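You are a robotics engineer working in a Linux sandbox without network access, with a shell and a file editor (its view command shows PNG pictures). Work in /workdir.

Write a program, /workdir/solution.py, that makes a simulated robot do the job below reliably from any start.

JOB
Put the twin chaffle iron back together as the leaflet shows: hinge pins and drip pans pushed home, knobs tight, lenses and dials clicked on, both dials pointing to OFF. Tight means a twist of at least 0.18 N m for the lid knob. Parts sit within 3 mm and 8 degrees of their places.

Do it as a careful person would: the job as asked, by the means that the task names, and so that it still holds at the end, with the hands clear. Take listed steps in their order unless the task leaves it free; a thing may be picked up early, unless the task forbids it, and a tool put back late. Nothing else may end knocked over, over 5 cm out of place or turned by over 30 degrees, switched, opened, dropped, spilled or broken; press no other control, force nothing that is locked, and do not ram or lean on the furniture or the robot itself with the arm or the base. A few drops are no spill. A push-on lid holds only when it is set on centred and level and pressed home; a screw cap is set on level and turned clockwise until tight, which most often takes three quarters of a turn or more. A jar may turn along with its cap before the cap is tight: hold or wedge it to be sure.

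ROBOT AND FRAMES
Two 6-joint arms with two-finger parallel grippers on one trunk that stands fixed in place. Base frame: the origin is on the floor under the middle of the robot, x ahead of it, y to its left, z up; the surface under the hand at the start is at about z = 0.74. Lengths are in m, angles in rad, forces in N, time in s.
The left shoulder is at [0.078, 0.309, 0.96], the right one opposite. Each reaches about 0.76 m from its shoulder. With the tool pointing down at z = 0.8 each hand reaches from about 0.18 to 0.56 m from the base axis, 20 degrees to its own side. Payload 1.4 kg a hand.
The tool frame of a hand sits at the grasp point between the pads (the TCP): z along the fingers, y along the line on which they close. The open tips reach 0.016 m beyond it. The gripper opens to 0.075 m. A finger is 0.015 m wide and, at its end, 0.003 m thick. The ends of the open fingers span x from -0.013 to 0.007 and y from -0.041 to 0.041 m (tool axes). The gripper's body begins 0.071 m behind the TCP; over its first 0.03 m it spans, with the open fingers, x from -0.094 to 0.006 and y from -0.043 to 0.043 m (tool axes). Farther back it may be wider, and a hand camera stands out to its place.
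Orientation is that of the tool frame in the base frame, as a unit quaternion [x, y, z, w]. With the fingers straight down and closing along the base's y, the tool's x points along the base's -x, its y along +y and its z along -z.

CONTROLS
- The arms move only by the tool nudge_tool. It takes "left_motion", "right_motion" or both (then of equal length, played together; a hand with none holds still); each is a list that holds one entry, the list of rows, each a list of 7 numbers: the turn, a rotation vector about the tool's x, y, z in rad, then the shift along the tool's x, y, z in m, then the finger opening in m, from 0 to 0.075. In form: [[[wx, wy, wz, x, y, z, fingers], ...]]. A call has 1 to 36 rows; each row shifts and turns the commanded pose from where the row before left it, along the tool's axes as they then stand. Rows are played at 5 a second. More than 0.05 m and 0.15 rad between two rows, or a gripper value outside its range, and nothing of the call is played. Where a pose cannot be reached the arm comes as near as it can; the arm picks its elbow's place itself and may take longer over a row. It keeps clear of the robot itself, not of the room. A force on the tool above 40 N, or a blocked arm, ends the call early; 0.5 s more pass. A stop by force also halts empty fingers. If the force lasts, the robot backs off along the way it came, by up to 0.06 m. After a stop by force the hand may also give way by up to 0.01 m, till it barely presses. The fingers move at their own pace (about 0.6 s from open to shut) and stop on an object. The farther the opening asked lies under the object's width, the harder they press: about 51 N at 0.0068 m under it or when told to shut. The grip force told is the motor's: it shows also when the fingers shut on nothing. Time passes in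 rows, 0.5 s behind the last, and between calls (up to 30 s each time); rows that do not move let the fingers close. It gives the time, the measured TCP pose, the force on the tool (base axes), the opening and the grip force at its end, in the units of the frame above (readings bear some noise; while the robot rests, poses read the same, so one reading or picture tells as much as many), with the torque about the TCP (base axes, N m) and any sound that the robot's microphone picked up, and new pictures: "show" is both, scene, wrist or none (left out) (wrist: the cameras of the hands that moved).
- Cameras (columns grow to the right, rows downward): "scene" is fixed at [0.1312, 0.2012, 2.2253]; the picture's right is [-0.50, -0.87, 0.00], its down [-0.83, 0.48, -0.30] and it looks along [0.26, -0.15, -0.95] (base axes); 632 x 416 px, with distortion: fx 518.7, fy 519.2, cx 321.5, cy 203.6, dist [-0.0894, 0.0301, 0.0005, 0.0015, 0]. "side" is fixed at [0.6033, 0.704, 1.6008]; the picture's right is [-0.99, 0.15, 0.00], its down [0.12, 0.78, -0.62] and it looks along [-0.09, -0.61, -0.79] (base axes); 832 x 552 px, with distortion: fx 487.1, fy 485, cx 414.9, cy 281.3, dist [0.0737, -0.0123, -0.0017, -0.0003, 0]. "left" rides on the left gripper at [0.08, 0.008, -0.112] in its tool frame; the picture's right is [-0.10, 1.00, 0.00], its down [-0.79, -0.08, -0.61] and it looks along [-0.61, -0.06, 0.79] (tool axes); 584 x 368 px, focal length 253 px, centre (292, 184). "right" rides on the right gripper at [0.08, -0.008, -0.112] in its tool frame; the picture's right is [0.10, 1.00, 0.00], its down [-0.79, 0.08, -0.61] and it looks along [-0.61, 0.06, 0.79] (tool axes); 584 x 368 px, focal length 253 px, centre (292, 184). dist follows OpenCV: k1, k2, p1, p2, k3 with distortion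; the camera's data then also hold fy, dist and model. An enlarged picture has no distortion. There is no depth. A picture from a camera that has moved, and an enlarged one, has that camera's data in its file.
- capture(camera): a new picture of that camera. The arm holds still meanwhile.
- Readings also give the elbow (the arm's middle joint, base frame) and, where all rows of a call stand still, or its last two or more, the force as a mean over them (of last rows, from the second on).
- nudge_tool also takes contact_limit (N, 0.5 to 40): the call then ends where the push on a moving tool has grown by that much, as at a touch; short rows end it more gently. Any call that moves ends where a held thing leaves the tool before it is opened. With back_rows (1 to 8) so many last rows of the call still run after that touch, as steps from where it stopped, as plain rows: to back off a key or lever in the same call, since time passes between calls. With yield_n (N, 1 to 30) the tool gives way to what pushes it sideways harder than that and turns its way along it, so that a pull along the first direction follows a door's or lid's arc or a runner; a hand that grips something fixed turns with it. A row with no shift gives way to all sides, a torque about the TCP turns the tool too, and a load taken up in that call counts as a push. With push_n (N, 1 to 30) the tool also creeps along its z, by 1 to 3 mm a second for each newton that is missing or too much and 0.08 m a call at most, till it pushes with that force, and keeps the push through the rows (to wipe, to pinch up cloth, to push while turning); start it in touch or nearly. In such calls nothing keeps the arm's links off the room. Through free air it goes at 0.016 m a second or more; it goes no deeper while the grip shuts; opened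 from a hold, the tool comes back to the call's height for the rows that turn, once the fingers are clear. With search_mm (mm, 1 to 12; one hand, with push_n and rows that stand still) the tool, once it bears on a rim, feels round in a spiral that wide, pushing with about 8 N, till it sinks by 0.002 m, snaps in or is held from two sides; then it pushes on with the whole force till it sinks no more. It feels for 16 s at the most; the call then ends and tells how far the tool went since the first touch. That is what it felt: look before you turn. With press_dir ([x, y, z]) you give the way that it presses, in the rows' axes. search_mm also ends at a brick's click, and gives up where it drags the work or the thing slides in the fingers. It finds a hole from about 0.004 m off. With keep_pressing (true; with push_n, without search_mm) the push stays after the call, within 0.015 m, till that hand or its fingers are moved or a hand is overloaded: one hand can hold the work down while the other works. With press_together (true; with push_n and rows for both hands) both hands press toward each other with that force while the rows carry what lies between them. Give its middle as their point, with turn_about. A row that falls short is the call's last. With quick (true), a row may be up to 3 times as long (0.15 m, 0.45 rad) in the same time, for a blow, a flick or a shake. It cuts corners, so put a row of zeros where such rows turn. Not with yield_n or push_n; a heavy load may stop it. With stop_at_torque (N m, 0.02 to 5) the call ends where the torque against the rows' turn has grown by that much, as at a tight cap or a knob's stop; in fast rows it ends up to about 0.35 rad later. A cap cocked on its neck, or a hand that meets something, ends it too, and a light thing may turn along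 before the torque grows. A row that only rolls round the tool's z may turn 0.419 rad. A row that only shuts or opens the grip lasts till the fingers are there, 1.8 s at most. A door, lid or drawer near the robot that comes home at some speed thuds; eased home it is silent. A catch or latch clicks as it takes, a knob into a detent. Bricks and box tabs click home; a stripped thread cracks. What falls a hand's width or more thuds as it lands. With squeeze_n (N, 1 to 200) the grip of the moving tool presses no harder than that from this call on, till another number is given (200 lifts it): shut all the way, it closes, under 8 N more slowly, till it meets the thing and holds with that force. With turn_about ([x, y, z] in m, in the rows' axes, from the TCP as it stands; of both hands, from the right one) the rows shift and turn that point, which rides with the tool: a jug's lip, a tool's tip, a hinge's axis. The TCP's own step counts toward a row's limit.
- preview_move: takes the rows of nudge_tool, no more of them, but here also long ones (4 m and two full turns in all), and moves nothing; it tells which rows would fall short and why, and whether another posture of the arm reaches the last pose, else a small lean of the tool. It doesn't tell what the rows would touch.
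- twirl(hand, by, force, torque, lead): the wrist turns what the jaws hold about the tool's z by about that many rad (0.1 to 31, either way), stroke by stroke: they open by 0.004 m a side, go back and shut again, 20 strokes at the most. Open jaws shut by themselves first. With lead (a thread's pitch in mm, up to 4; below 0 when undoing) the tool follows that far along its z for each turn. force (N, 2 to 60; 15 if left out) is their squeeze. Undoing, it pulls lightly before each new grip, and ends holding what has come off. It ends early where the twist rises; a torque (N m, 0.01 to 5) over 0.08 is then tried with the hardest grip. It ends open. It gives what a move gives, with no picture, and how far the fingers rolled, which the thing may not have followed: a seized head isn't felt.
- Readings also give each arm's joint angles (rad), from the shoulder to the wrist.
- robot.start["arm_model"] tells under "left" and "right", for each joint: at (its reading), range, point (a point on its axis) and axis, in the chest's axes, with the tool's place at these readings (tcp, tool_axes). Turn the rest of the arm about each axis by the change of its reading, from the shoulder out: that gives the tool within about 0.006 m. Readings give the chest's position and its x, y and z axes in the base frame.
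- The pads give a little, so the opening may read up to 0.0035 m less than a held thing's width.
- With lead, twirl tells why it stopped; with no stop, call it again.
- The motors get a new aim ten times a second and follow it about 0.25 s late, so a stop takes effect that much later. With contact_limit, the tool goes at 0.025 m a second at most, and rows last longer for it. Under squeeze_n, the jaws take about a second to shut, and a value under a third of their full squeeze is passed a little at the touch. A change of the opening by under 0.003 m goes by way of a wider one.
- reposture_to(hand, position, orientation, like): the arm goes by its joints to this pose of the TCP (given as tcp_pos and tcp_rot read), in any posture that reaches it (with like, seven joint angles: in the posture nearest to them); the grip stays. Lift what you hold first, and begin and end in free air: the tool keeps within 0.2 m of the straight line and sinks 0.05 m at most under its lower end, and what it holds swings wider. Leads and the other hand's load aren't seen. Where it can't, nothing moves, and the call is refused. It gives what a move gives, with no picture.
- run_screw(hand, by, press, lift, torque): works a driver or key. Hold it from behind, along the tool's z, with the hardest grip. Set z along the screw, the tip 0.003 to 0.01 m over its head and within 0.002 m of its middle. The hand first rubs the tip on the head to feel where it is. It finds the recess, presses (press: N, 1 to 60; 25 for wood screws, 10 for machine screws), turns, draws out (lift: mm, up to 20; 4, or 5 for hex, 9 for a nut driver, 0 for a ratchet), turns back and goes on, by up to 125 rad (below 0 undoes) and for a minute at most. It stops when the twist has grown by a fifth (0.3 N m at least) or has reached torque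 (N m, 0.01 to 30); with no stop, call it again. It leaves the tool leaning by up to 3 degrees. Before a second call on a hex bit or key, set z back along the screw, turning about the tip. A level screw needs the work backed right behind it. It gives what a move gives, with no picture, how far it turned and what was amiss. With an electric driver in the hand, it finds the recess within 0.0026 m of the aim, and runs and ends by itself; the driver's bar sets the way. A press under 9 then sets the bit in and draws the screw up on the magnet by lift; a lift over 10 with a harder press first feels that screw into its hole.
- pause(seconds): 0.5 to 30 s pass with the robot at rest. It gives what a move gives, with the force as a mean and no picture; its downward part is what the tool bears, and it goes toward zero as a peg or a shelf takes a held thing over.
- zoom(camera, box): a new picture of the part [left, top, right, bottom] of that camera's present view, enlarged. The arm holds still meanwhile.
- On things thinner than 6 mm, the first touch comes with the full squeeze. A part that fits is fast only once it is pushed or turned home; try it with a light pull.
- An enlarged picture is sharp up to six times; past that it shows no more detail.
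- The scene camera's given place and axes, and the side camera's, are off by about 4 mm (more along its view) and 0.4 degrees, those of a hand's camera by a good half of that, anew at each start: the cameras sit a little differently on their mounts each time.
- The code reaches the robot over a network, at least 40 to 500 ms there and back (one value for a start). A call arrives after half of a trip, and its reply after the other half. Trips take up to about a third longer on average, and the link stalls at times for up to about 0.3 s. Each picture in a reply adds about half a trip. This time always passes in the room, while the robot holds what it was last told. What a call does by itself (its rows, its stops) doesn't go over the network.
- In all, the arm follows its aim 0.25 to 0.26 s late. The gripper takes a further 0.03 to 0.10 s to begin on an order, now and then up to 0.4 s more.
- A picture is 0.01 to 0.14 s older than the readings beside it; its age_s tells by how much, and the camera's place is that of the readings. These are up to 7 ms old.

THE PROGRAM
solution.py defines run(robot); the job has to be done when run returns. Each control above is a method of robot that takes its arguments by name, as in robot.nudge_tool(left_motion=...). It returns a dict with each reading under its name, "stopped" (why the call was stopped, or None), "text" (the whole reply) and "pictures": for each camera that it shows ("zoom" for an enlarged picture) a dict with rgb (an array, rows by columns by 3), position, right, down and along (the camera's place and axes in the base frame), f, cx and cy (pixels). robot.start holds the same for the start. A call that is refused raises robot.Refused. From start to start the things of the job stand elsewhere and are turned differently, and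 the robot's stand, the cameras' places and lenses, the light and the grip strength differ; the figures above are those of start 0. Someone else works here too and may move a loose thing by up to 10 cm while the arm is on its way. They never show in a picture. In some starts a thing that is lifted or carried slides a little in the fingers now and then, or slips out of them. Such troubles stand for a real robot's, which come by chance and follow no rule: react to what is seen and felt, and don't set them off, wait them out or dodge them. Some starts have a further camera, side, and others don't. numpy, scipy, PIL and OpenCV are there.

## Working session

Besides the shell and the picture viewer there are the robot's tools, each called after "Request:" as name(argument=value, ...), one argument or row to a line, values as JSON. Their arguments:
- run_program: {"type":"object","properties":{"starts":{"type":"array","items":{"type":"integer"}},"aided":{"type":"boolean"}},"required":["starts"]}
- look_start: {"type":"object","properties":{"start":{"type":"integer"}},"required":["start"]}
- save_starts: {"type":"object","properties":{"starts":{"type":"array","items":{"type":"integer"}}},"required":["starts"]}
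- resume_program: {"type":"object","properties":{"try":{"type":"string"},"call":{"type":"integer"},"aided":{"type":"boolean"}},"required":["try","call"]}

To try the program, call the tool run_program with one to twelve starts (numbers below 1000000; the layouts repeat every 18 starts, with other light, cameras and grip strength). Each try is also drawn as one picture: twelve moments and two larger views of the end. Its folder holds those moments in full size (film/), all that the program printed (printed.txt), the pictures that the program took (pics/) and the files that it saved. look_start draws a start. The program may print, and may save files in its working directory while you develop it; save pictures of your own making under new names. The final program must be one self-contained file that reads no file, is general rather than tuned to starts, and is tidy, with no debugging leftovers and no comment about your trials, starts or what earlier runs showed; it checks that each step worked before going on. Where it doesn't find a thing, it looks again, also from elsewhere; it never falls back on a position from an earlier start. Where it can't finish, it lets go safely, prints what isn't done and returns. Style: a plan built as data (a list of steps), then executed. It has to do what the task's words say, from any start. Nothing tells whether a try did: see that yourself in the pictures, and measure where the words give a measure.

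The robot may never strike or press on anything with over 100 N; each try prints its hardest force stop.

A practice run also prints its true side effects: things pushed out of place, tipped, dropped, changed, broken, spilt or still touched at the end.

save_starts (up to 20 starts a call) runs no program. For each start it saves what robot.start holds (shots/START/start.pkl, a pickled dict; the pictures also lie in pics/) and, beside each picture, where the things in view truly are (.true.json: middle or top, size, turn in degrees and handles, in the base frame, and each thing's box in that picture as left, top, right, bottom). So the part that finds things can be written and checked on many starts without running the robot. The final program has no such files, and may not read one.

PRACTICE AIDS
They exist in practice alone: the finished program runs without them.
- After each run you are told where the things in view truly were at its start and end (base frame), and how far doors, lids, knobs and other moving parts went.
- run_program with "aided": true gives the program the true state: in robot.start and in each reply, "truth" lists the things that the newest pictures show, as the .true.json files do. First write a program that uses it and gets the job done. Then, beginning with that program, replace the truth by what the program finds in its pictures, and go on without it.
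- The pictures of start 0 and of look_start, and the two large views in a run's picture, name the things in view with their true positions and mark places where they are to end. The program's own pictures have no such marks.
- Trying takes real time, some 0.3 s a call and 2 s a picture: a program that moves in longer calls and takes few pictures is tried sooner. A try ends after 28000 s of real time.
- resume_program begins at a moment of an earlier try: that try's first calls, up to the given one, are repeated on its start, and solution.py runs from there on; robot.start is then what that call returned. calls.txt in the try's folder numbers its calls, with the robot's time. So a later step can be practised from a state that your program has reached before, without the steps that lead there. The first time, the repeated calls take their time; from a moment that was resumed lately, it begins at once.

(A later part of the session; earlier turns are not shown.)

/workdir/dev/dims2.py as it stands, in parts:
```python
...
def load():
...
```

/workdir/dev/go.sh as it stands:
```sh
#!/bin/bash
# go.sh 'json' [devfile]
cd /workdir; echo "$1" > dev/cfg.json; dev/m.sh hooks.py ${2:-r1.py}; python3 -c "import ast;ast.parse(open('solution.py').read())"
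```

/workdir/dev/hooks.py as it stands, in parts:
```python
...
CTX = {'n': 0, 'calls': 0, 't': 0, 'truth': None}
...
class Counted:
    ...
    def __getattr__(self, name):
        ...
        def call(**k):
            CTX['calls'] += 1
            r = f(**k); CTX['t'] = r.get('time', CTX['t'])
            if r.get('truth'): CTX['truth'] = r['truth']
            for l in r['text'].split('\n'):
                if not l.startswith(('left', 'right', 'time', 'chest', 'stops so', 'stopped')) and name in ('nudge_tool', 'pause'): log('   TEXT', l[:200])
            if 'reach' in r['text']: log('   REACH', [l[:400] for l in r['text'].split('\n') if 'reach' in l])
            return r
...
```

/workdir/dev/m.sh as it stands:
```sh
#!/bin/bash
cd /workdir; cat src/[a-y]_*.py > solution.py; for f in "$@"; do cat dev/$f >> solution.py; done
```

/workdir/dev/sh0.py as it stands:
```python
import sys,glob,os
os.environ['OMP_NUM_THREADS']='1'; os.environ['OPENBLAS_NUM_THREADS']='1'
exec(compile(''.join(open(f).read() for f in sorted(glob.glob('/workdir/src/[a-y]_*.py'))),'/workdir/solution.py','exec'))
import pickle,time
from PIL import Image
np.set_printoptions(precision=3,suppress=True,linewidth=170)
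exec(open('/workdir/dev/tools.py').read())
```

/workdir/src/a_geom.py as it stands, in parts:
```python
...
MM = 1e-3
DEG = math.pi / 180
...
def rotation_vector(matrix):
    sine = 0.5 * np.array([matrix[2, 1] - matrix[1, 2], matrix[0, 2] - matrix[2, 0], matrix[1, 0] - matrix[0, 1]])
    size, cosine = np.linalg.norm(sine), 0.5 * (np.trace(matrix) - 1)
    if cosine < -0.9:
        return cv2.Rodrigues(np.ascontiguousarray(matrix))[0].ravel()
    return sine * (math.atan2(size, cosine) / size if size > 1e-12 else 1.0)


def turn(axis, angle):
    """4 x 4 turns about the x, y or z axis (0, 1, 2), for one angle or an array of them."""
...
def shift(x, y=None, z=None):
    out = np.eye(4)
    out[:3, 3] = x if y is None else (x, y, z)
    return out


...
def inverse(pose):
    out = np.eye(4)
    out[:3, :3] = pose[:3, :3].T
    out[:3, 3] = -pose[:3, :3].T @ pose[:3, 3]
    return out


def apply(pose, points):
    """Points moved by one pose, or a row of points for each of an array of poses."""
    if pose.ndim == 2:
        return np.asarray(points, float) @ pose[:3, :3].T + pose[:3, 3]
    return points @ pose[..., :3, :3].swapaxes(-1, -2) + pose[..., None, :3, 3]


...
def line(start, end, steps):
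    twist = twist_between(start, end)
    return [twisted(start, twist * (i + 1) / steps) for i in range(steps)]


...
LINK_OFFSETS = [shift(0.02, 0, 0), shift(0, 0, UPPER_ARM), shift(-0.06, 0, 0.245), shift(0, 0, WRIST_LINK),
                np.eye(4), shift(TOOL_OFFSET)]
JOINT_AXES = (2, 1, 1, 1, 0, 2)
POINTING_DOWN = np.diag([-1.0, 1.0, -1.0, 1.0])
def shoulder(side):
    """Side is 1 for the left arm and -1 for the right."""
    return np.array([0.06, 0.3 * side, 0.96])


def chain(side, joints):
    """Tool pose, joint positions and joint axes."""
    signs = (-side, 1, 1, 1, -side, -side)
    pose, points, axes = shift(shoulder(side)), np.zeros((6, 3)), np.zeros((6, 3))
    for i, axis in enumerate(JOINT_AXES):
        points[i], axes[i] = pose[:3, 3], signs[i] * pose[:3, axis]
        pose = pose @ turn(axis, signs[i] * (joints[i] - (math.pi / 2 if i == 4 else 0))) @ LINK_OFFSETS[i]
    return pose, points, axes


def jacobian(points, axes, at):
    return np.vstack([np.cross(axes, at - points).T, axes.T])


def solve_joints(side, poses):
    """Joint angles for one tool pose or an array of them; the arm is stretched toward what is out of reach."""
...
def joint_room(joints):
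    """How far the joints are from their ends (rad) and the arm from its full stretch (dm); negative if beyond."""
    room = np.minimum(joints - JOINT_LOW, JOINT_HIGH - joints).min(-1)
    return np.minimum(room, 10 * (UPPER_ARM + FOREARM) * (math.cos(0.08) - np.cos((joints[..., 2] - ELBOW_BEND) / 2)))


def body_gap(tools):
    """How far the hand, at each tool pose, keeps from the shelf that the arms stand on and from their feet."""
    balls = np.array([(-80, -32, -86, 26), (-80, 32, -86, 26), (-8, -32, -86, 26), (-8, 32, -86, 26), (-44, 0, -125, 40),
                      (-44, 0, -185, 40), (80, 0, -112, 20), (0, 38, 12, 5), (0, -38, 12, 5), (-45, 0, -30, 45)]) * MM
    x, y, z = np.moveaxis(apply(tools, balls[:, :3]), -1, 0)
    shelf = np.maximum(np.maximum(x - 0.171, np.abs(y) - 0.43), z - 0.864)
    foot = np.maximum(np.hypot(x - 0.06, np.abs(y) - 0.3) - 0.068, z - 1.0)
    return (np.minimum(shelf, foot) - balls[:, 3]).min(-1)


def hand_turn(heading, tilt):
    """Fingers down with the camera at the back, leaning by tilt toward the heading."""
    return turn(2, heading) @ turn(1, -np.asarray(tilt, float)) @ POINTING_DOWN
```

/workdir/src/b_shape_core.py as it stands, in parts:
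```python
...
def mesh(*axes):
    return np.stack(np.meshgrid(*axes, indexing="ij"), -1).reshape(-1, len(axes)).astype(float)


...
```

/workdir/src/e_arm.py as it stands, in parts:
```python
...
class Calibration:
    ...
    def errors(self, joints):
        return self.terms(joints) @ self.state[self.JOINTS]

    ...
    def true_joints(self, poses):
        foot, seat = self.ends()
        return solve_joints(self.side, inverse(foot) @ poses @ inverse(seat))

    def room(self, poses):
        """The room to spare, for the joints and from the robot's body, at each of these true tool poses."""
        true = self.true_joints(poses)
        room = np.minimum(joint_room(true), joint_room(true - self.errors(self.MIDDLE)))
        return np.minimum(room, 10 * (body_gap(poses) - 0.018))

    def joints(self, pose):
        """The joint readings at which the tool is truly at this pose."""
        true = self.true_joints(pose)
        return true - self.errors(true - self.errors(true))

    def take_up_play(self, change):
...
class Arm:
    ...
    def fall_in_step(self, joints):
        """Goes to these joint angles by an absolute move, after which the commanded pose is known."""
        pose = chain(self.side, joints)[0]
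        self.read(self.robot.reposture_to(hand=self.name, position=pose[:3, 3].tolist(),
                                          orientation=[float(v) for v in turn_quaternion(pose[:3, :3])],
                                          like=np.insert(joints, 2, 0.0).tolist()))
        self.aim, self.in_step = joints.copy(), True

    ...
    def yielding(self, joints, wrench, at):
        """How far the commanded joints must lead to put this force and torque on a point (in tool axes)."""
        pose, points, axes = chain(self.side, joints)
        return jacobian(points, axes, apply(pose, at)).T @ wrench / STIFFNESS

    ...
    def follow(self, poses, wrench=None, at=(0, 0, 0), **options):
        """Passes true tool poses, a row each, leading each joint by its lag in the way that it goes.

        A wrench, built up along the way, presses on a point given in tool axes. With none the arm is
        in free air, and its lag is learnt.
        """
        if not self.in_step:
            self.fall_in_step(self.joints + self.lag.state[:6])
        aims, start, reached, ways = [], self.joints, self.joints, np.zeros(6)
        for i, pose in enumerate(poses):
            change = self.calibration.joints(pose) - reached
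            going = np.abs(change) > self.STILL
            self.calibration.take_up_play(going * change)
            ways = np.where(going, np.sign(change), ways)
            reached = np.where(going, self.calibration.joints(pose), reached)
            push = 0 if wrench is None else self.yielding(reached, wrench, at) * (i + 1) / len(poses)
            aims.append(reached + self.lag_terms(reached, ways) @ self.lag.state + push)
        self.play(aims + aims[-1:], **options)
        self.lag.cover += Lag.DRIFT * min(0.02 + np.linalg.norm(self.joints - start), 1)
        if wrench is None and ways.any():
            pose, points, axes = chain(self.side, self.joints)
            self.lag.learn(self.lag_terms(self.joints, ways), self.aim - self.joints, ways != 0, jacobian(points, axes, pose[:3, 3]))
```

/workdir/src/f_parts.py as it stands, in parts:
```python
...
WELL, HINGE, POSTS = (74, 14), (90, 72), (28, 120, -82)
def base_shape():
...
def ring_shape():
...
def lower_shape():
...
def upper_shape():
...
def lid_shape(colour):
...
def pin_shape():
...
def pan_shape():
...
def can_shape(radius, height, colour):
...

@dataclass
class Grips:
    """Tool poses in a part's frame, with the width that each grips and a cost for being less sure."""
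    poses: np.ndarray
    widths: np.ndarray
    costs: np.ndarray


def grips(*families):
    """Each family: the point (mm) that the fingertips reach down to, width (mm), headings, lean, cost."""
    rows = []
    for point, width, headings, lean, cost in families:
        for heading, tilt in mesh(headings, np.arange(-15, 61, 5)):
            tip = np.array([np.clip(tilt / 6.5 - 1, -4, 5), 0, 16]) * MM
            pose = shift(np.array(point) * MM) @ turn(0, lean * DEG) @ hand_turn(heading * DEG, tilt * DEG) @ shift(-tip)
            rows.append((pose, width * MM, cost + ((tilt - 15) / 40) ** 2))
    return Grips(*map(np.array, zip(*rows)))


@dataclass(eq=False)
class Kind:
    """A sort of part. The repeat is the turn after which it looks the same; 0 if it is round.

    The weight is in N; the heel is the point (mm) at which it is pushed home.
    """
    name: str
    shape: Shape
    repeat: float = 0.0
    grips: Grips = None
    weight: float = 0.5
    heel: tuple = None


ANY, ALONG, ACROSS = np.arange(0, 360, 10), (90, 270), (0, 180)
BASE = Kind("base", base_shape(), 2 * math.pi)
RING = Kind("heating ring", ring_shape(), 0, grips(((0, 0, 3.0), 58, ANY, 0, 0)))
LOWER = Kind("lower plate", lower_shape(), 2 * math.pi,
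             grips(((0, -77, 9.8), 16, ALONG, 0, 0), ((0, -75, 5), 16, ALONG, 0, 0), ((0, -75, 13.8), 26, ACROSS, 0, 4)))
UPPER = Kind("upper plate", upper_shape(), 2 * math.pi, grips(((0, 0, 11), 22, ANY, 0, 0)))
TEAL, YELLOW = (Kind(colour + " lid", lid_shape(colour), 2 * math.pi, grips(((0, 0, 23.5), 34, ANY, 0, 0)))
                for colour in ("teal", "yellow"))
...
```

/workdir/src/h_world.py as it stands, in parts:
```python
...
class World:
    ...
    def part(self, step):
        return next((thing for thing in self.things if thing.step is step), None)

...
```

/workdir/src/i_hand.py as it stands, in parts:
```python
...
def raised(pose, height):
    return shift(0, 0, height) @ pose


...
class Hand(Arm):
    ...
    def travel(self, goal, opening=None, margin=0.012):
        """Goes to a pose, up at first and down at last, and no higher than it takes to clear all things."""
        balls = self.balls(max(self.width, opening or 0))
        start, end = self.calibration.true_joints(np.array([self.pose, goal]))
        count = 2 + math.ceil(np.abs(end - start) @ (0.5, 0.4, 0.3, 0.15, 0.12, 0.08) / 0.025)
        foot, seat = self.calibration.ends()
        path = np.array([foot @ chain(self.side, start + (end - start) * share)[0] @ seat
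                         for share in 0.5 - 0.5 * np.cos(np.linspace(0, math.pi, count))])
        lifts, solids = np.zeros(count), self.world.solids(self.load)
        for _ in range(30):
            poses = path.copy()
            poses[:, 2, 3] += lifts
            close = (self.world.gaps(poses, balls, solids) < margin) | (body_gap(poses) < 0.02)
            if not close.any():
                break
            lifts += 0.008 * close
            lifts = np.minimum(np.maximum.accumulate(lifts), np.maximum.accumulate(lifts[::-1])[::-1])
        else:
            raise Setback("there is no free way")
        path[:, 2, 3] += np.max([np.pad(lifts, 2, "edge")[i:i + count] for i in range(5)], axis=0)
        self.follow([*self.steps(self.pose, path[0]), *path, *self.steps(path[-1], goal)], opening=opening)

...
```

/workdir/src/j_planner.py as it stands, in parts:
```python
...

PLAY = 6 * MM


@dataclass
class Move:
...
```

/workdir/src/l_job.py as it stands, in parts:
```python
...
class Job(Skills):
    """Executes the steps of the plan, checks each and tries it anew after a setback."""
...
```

View /tmp/a.png

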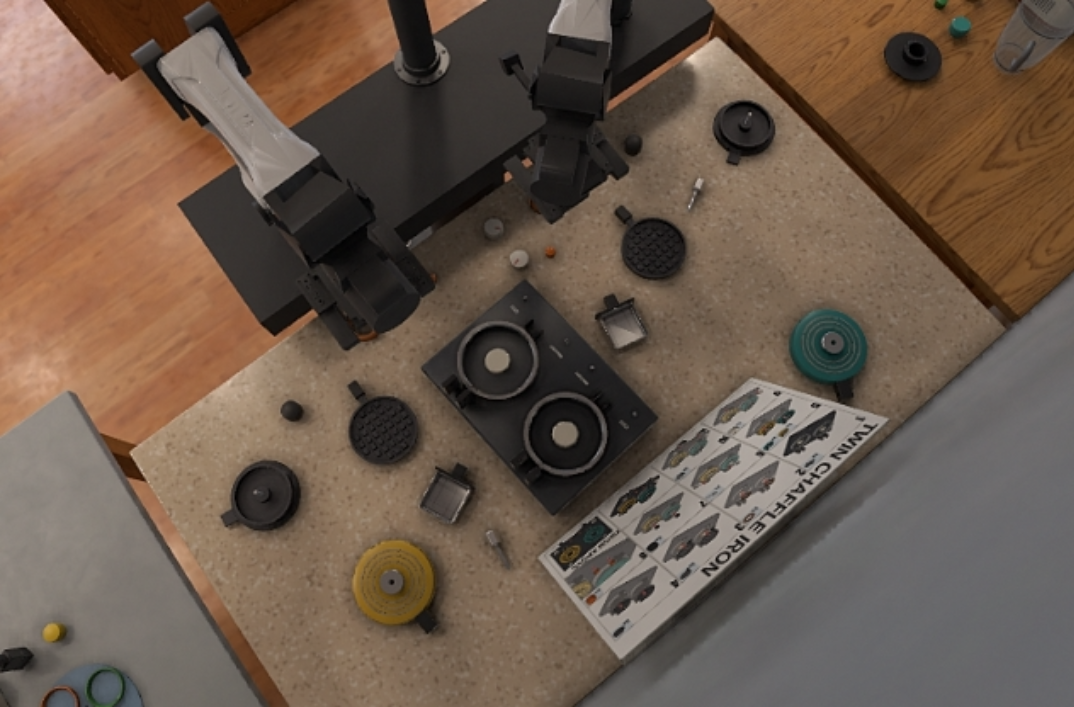

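```bash
cd /workdir; cat > dev/e9.py <<'E'
import re
def run(robot):
    CTX['robot'] = robot = Counted(robot)
    job = CTX['job'] = Job(robot); out = []; rnd = np.random.default_rng(1)
    def row(a, b, w):
        ch = inverse(a) @ b
        return [*rotation_vector(ch[:3, :3]).tolist(), *ch[:3, 3].tolist(), w]
    h = job.hands[1]; job.hands[0].fall_in_step(solve_joints(1, job.hands[0].rest)); h.fall_in_step(solve_joints(-1, shift(0.36,-0.2,0.9) @ POINTING_DOWN))
    now = chain(-1, h.aim)[0]
    while len(out) < 260:
        R = hand_turn(rnd.uniform(-2.2, 2.2), rnd.uniform(-42, 25) * DEG); y = rnd.uniform(-0.5, 0.1); z = rnd.uniform(0.752, 0.8); w = rnd.choice([0.03, 0.07])
        a = shift(0.34, y, z) @ R; b = shift(0.17, y, z) @ R
        P = np.array(line(a, b, 17))
        ok = joint_room(solve_joints(-1, np.array([a, *P]))) > 0.03
        if not ok[:11].all(): continue
        n = 17 if ok.all() else int(np.argmin(ok)) - 1
        P = [a, *P[:n]]
        t = robot.preview_move(right_motion=[[row(now, raised(a, 0.05), w), row(raised(a, 0.05), a, w)] + [row(p, q, w) for p, q in zip(P, P[1:])]])['text']
        out.append((P, t, w))
    pickle.dump(out, open('probe.pkl', 'wb'))
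E
sed -i "s/if 'reach' in r\['text'\]:/if 'reach' in r['text'] and name != 'preview_move':/" dev/hooks.py; dev/go.sh '{}' e9.py
```

```text
(no output)
```

Request:
run_program(
  starts=[26],
)

```text
start 26: the program ran to its end; ended at 50 s after 262 calls; force stops 0; side effects: none; picture: runs/029_start26/film.png
truly, at the start (base frame, m): twin chaffle iron base middle [0.471, -0.171, 0.781], turned -176.0 degrees; heating ring middle [0.218, 0.042, 0.744], turned -95.0 degrees; lower waffle plate middle [0.376, 0.121, 0.748], turned -89.0 degrees; upper waffle plate middle [0.325, 0.378, 0.764], turned -149.0 degrees; teal iron lid middle [0.699, 0.222, 0.755], turned -115.0 degrees; hinge pin middle [0.366, 0.233, 0.748], turned -60.0 degrees; drip pan middle [0.454, 0.002, 0.75], turned -103.0 degrees; heating ring middle [0.211, -0.313, 0.744], turned 135.0 degrees; lower waffle plate middle [0.35, -0.386, 0.748], turned -92.0 degrees; upper waffle plate middle [0.338, -0.592, 0.764], turned 175.0 degrees; yellow iron lid middle [0.571, -0.5, 0.755], turned -86.0 degrees; hinge pin middle [0.616, -0.356, 0.748], turned -9.0 degrees; drip pan middle [0.502, -0.362, 0.75], turned -156.0 degrees; lid knob middle [0.232, 0.214, 0.75], turned 53.0 degrees; heat dial middle [0.21, -0.059, 0.749], turned -61.0 degrees; lamp lens middle [0.218, -0.189, 0.747], turned 26.0 degrees
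truly, at the end (base frame, m): twin chaffle iron base middle [0.471, -0.171, 0.781], turned -176.0 degrees; heating ring middle [0.218, 0.042, 0.744], turned -95.0 degrees; lower waffle plate middle [0.376, 0.121, 0.748], turned -89.0 degrees; upper waffle plate middle [0.325, 0.378, 0.764], turned -149.0 degrees; teal iron lid middle [0.699, 0.222, 0.755], turned -115.0 degrees; hinge pin middle [0.366, 0.233, 0.748], turned -60.0 degrees; drip pan middle [0.454, 0.002, 0.75], turned -103.0 degrees; heating ring middle [0.211, -0.313, 0.744], turned 135.0 degrees; lower waffle plate middle [0.35, -0.386, 0.748], turned -92.0 degrees; upper waffle plate middle [0.338, -0.592, 0.764], turned 175.0 degrees; yellow iron lid middle [0.571, -0.5, 0.755], turned -86.0 degrees; hinge pin middle [0.616, -0.356, 0.748], turned -9.0 degrees; drip pan middle [0.502, -0.362, 0.75], turned -156.0 degrees; lid knob middle [0.232, 0.214, 0.75], turned 53.0 degrees; heat dial middle [0.21, -0.059, 0.749], turned -61.0 degrees; lamp lens middle [0.218, -0.189, 0.747], turned 26.0 degrees
```

```bash
cd /workdir/dev; cat > p5.py <<'E'
from sh0 import *
import re
from scipy.optimize import minimize
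D=[]
for f in ('016_start2','029_start26'):
    for rec in pickle.load(open(f'/workdir/runs/{f}/probe.pkl','rb')):
        P,t=rec[:2]; w=rec[2] if len(rec)>2 else 0.07
        m=re.search(r'\(row (\d+): ([^;]*); short by ([\d.]+) m',t)
        if not m: D.append((P[-1],w,0,f)); continue
        k=int(m[1])-2
        if k<1 or 'body' not in m[2]: print(t[:150]); continue
        D.append((P[k-1],w,0,f)); D.append((P[k],w,1,f))
T=np.array([d[0] for d in D]); W=np.array([d[1] for d in D]); Y=np.array([d[2] for d in D]); new=np.array([d[3]>'02' for d in D])
g=body_gap(T)*1e3
for nm,sel in (('old',~new),('new',new)):
    print(nm,'ok gaps',np.percentile(g[sel&(Y==0)],[0,5,25,50,75]).round(),'fail gaps',np.percentile(g[sel&(Y==1)],[25,50,75,95,100]).round())
def model(p,T,W):
    b=np.array([(p[0],s*p[1],p[2],p[3]) for s in (1,-1)]+[(p[4],s*p[1],p[2],p[3]) for s in (1,-1)]+[(-44,0,z,p[5]) for z in (-125,-185)]+[(p[6],p[20],p[7],p[8])]+[(p[9],s*p[10],12,p[11]) for s in (1,-1)]+[(p[12],s*p[21],p[13],p[14]) for s in (1,-1)])*MM
    x,y,z=np.moveaxis(apply(T,b[:,:3]),-1,0)
    d=np.stack([x-p[15]*MM,np.abs(y)-p[16]*MM,z-p[17]*MM]); 
    shelf=np.linalg.norm(np.maximum(d,0),axis=0)+np.minimum(d.max(0),0)
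    foot=np.maximum(np.hypot(x-0.06,np.abs(y)-0.3)-p[18]*MM,z-p[19]*MM)
    return ((np.minimum(shelf,foot)-b[:,3])*1e3)
p0=np.array([-80,32,-86,35,-8,50,80,-112,30,0,38,15,-45,-30,45,171,430,864,68,1000,-8,10.])
def loss(p):
    g=model(p,T,W).min(1); return np.log1p(np.exp(np.clip(np.where(Y==1,g,-g)/2.5,-30,30))).sum()+(((p-p0)/15)**2).sum()
r=minimize(loss,p0,method='Powell',options=dict(maxiter=30)); p=r.x; print(p.round(0),r.fun)
G=model(p,T,W); g=G.min(1)
print('ok',np.percentile(g[Y==0],[0,2,10,25,50]).round(1),'fail',np.percentile(g[Y==1],[50,75,90,98,100]).round(1),np.bincount(G.argmin(1)[Y==1]))
for w in (0.03,0.07): print(w,np.median(g[(Y==1)&new&(W==w)]))
E
python3 p5.py
```

```text
right hand would fall short: row 1 (row 1: joint 4 at its end (1 is at the shoulder); short by 0.026 m and 0.157 rad; another posture of the arm reach
old ok gaps [-17.  -9.  -0.   7.  16.] fail gaps [-17. -12.  -8.  -0.   4.]
new ok gaps [-30. -18.  -9.  -2.   3.] fail gaps [-17. -11.  -7.  -1.  10.]
[ -77.   48.  -58.   18.   -4.   45.   82. -125.   17.   -7.   39.    2.  -25.  -24.   34.  160.  432.  862.   53. 1012.  -10.   30.] 211.03189127656964
ok [-16.8  -5.1   0.6   2.8   6.4] fail [-5.  -2.  -0.1  2.4  7.3] [44 21 79 62  0  0 57  7 10 28 18]
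0.03 -4.96675534779261
0.07 -4.570678323825482
```

```bash
cd /workdir; cp -r src /tmp/src_bak2; python3 - <<'E'
def sub(f, a, b, n=1):
    s = open(f).read(); assert s.count(a) >= 1, (f, a); open(f, 'w').write(s.replace(a, b) if n == 0 else s.replace(a, b, n))
def between(f, a, b, new):
    s = open(f).read(); i = s.index(a); j = s.index(b, i) if b else len(s); open(f, 'w').write(s[:i] + new + s[j:])
g = 'src/a_geom.py'
between(g, 'def chain(side', 'def jacobian', '''def chain(side, joints):
    """Tool pose, joint positions and joint axes, for one row of joint angles or an array of them."""
    signs = np.array([-side, 1, 1, 1, -side, -side])
    angles, pose = signs * (joints - (0, 0, 0, 0, math.pi / 2, 0)), shift(shoulder(side))
    points, axes = np.zeros((2,) + angles.shape + (3,))
    for i, axis in enumerate(JOINT_AXES):
        points[..., i, :], axes[..., i, :] = pose[..., :3, 3], signs[i] * pose[..., :3, axis]
        pose = pose @ turn(axis, angles[..., i]) @ LINK_OFFSETS[i]
    return pose, points, axes


''')
between(g, 'def body_gap', 'def hand_turn', '''def body_gap(tools):
    """How far the hand, at each tool pose, is from being held off by the arms' feet or the shelf that they stand on."""
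    balls = [(x, side * y, z, radius) for side in (1, -1)
             for x, y, z, radius in ((-77, 48, -58, 18), (-4, 48, -58, 18), (82, 8, -125, 17), (-7, 39, 12, 2), (-25, 30, -24, 34))]
    balls = np.array(balls + [(-44, 0, -125, 45), (-44, 0, -185, 45)]) * MM
    x, y, z = np.moveaxis(apply(tools, balls[:, :3]), -1, 0)
    shelf = np.linalg.norm(np.maximum([x - 0.16, np.abs(y) - 0.432, z - 0.862], 0), axis=0)
    foot = np.maximum(np.hypot(x - 0.06, np.abs(y) - 0.3) - 0.055, z - 1.012)
    return (np.minimum(shelf, foot) - balls[:, 3]).min(-1)


''')
e = 'src/e_arm.py'
between(e, '        true = self.true_joints(poses)\n        room', '    def joints(self, pose)', '''        true = self.true_joints(poses)
        read = true - self.errors(self.MIDDLE)
        room = np.minimum(joint_room(true), joint_room(read))
        near = (room > 0) & (poses[..., 0, 3] < 0.42)
        gaps = np.minimum(body_gap(poses[near]) + 3 * MM, body_gap(chain(self.side, read[near])[0]) - 3 * MM)
        room[near] = np.minimum(room[near], 10 * gaps)
        return room

''')
sub(e, 'self.yielding(reached, wrench, at) * (i + 1) / len(poses)', 'self.yielding(reached, wrench, at) * min((i + 1) / min(len(poses), 6), 1)')
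sub(e, 'A wrench, built up along the way,', 'A wrench, built up over the first rows,')
sub('src/i_hand.py', '(body_gap(poses) < 0.02)', '(body_gap(poses) < 0.028)')
p = 'src/f_parts.py'
between(p, '@dataclass\nclass Grips', None, '''@dataclass
class Grips:
    """Tool poses in a part's frame, with the width that each grips (0 for the shut fingertips) and a cost for being less sure."""
    poses: np.ndarray
    widths: np.ndarray
    costs: np.ndarray

    @property
    def openings(self):
        return self.widths + 2 * PLAY * (self.widths > 0)


def grips(*families, rolls=(0,)):
    """Each family: the point (mm) that the fingertips reach down to, width (mm), headings, lean, cost."""
    rows = []
    for point, width, headings, lean, cost in families:
        heading, tilt, roll = mesh(headings, np.arange(-35, 66, 5), rolls).T
        poses = turn(0, lean * DEG) @ hand_turn(heading * DEG, tilt * DEG) @ turn(2, roll * DEG)
        tips = np.outer(np.clip(tilt / 6.5 - 1, -4, 5) * np.cos(roll * DEG), (1, 0, 0)) + (0, 0, 16)
        poses[:, :3, 3] = (point - np.einsum("nij,nj->ni", poses[:, :3, :3], tips)) * MM
        rows.append((poses, np.full(len(poses), width * MM), cost + ((tilt - 15) / 40) ** 2 + np.abs(roll) / 90))
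    return Grips(*map(np.concatenate, zip(*rows)))


def fingertips(*points):
    return grips(*((point, 0, ANY, 0, 0) for point in points), rolls=(0, 45, -45, 90, -90))


@dataclass(eq=False)
class Kind:
    """A sort of part. The repeat is the turn after which it looks the same; 0 if it is round.

    It is carried by its grips and slid along the table by its drags. The weight is in N; the heel
    is the point (mm) at which it is pushed home.
    """
    name: str
    shape: Shape
    repeat: float = 0.0
    grips: Grips = None
    drags: Grips = None
    weight: float = 0.5
    heel: tuple = None


PLAY = 6 * MM
ANY, ALONG, ACROSS, ASKEW = np.arange(0, 360, 10), (90, 270), (0, 180), (0, 15, 30, 150, 165, 180, 195, 210, 330, 345)
BASE = Kind("base", base_shape(), 2 * math.pi, drags=grips(((0, WELL[1], 38), 42, ALONG, 0, 0)))
RING = Kind("heating ring", ring_shape(), 0, grips(((0, 0, 3.0), 58, ANY, 0, 0)), fingertips((0, 0, 2.5)))
LOWER = Kind("lower plate", lower_shape(), 2 * math.pi,
             grips(((0, -77, 9.8), 16, ALONG, 0, 0), ((0, -75, 5), 16, ALONG, 0, 0), ((0, -75, 13.8), 26, ACROSS, 0, 4)))
UPPER = Kind("upper plate", upper_shape(), 2 * math.pi, grips(((0, 0, 11), 22, ANY, 0, 0)))
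TEAL, YELLOW = (Kind(colour + " lid", lid_shape(colour), 2 * math.pi, grips(((0, 0, 23.5), 34, ANY, 0, 0)))
                for colour in ("teal", "yellow"))
PIN = Kind("hinge pin", pin_shape(), 2 * math.pi,
           grips(((-23, 0, 3.5), 18, ACROSS, 0, 0.5), ((-22, 0, 12.6), 18, ALONG, 0, 2),
                 *(((-23, side, 6.3), 16, ACROSS, 30 * side, 0) for side in (1, -1))),
           grips(*(((x, 4 * math.sin(lean * DEG), 8 - 4 * math.cos(lean * DEG)), 6, ASKEW, lean, abs(lean) / 15)
                   for x in (0, 14) for lean in range(-45, 46, 15))), heel=(-31, 0, 8))
PAN = Kind("drip pan", pan_shape(), 2 * math.pi,
           grips(((0, -33, 5), 18, ALONG, 0, 0), ((0, -29.2, 6), 25.5, ACROSS, 0, 1), ((0, 0, 4), 56, ALONG, 0, 1)),
           fingertips((0, 12, 5), (0, 2, 8), (0, 22, 8), (8, 12, 8), (-8, 12, 8)), heel=(0, -42, 9))
KNOB = Kind("lid knob", can_shape(15, 20, "black"), 0, grips(((0, 0, 6), 30, ANY, 0, 0)))
DIAL = Kind("heat dial", can_shape(15, 17.5, "white"), 2 * math.pi, grips(((0, 0, 5), 30, ANY, 0, 0)))
LENS = Kind("lamp lens", can_shape(8, 13.6, "amber"), 0, grips(((0, 0, 4), 16, ANY, 0, 0)))
''')
sub('src/j_planner.py', 'PLAY = 6 * MM\n\n\n', '')
E
cd dev; python3 - <<'E'
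from sh0 import *
print([(k.name,len(k.grips.poses) if k.grips else 0,len(k.drags.poses) if k.drags else 0) for k in (BASE,RING,LOWER,PIN,PAN,KNOB)], time.process_time())
j=np.array([0.1,0.4,1.6,0.7,1.5,0.2]); t=time.time()
for i in range(1000): chain(1,j)
print(time.time()-t, np.abs(solve_joints(1,chain(1,j)[0])-j).max(), chain(1,np.array([j,j]))[0].shape, chain(1,np.zeros((0,6)))[0].shape, body_gap(np.zeros((0,4,4))).shape)
E
python3 p1.py 6 8 2
```

```text
[('base', 0, 42), ('heating ring', 756, 3780), ('lower plate', 126, 0), ('hinge pin', 168, 2940), ('drip pan', 126, 18900), ('lid knob', 756, 0)] 1.572039039
0.20563173294067383 6.661338147750939e-16 (2, 4, 4) (0, 4, 4) (0,)
6 ring:l40/4 ring:r40/7 lowe:l30/3 lowe:r5/3 uppe:l40/5 uppe:r25/5 lid:l30/4 lid:r25/4 pin:l20/9 pin:r30/9 knob:l35/2 knob:r25/3 lens:r0/3 lens:r40/5 dial:l0/2 dial:l50/4 pan:l35/7 pan:r35/13>r20/3 t=18
8 ring:r15/7 ring:r15/6 lowe:r5/5 lowe:l20/6 uppe:r20/5 uppe:l40/6 lid:l55/6 lid:r25/4 pin:r20/16>r25/4 pin:r40/10 knob:r20/4 knob:r50/6 lens:r0/3 lens:r15/5 dial:r30/4 dial:l10/3 pan:l40/3 pan:r15/6 t=19
2 ring:r40/4 ring:r40/5 lowe:r30/4 lowe:l15/13>r30/4 uppe:r35/6 uppe:l15/14>l50/6 lid:l35/4 lid:r35/4 pin:l40/7 pin:r50/10 knob:r35/3 knob:r35/5 lens:r0/2 lens:r0/3 dial:r40/3 dial:r0/2 pan:r30/8 pan:l45/15>r20/4 t=23
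```

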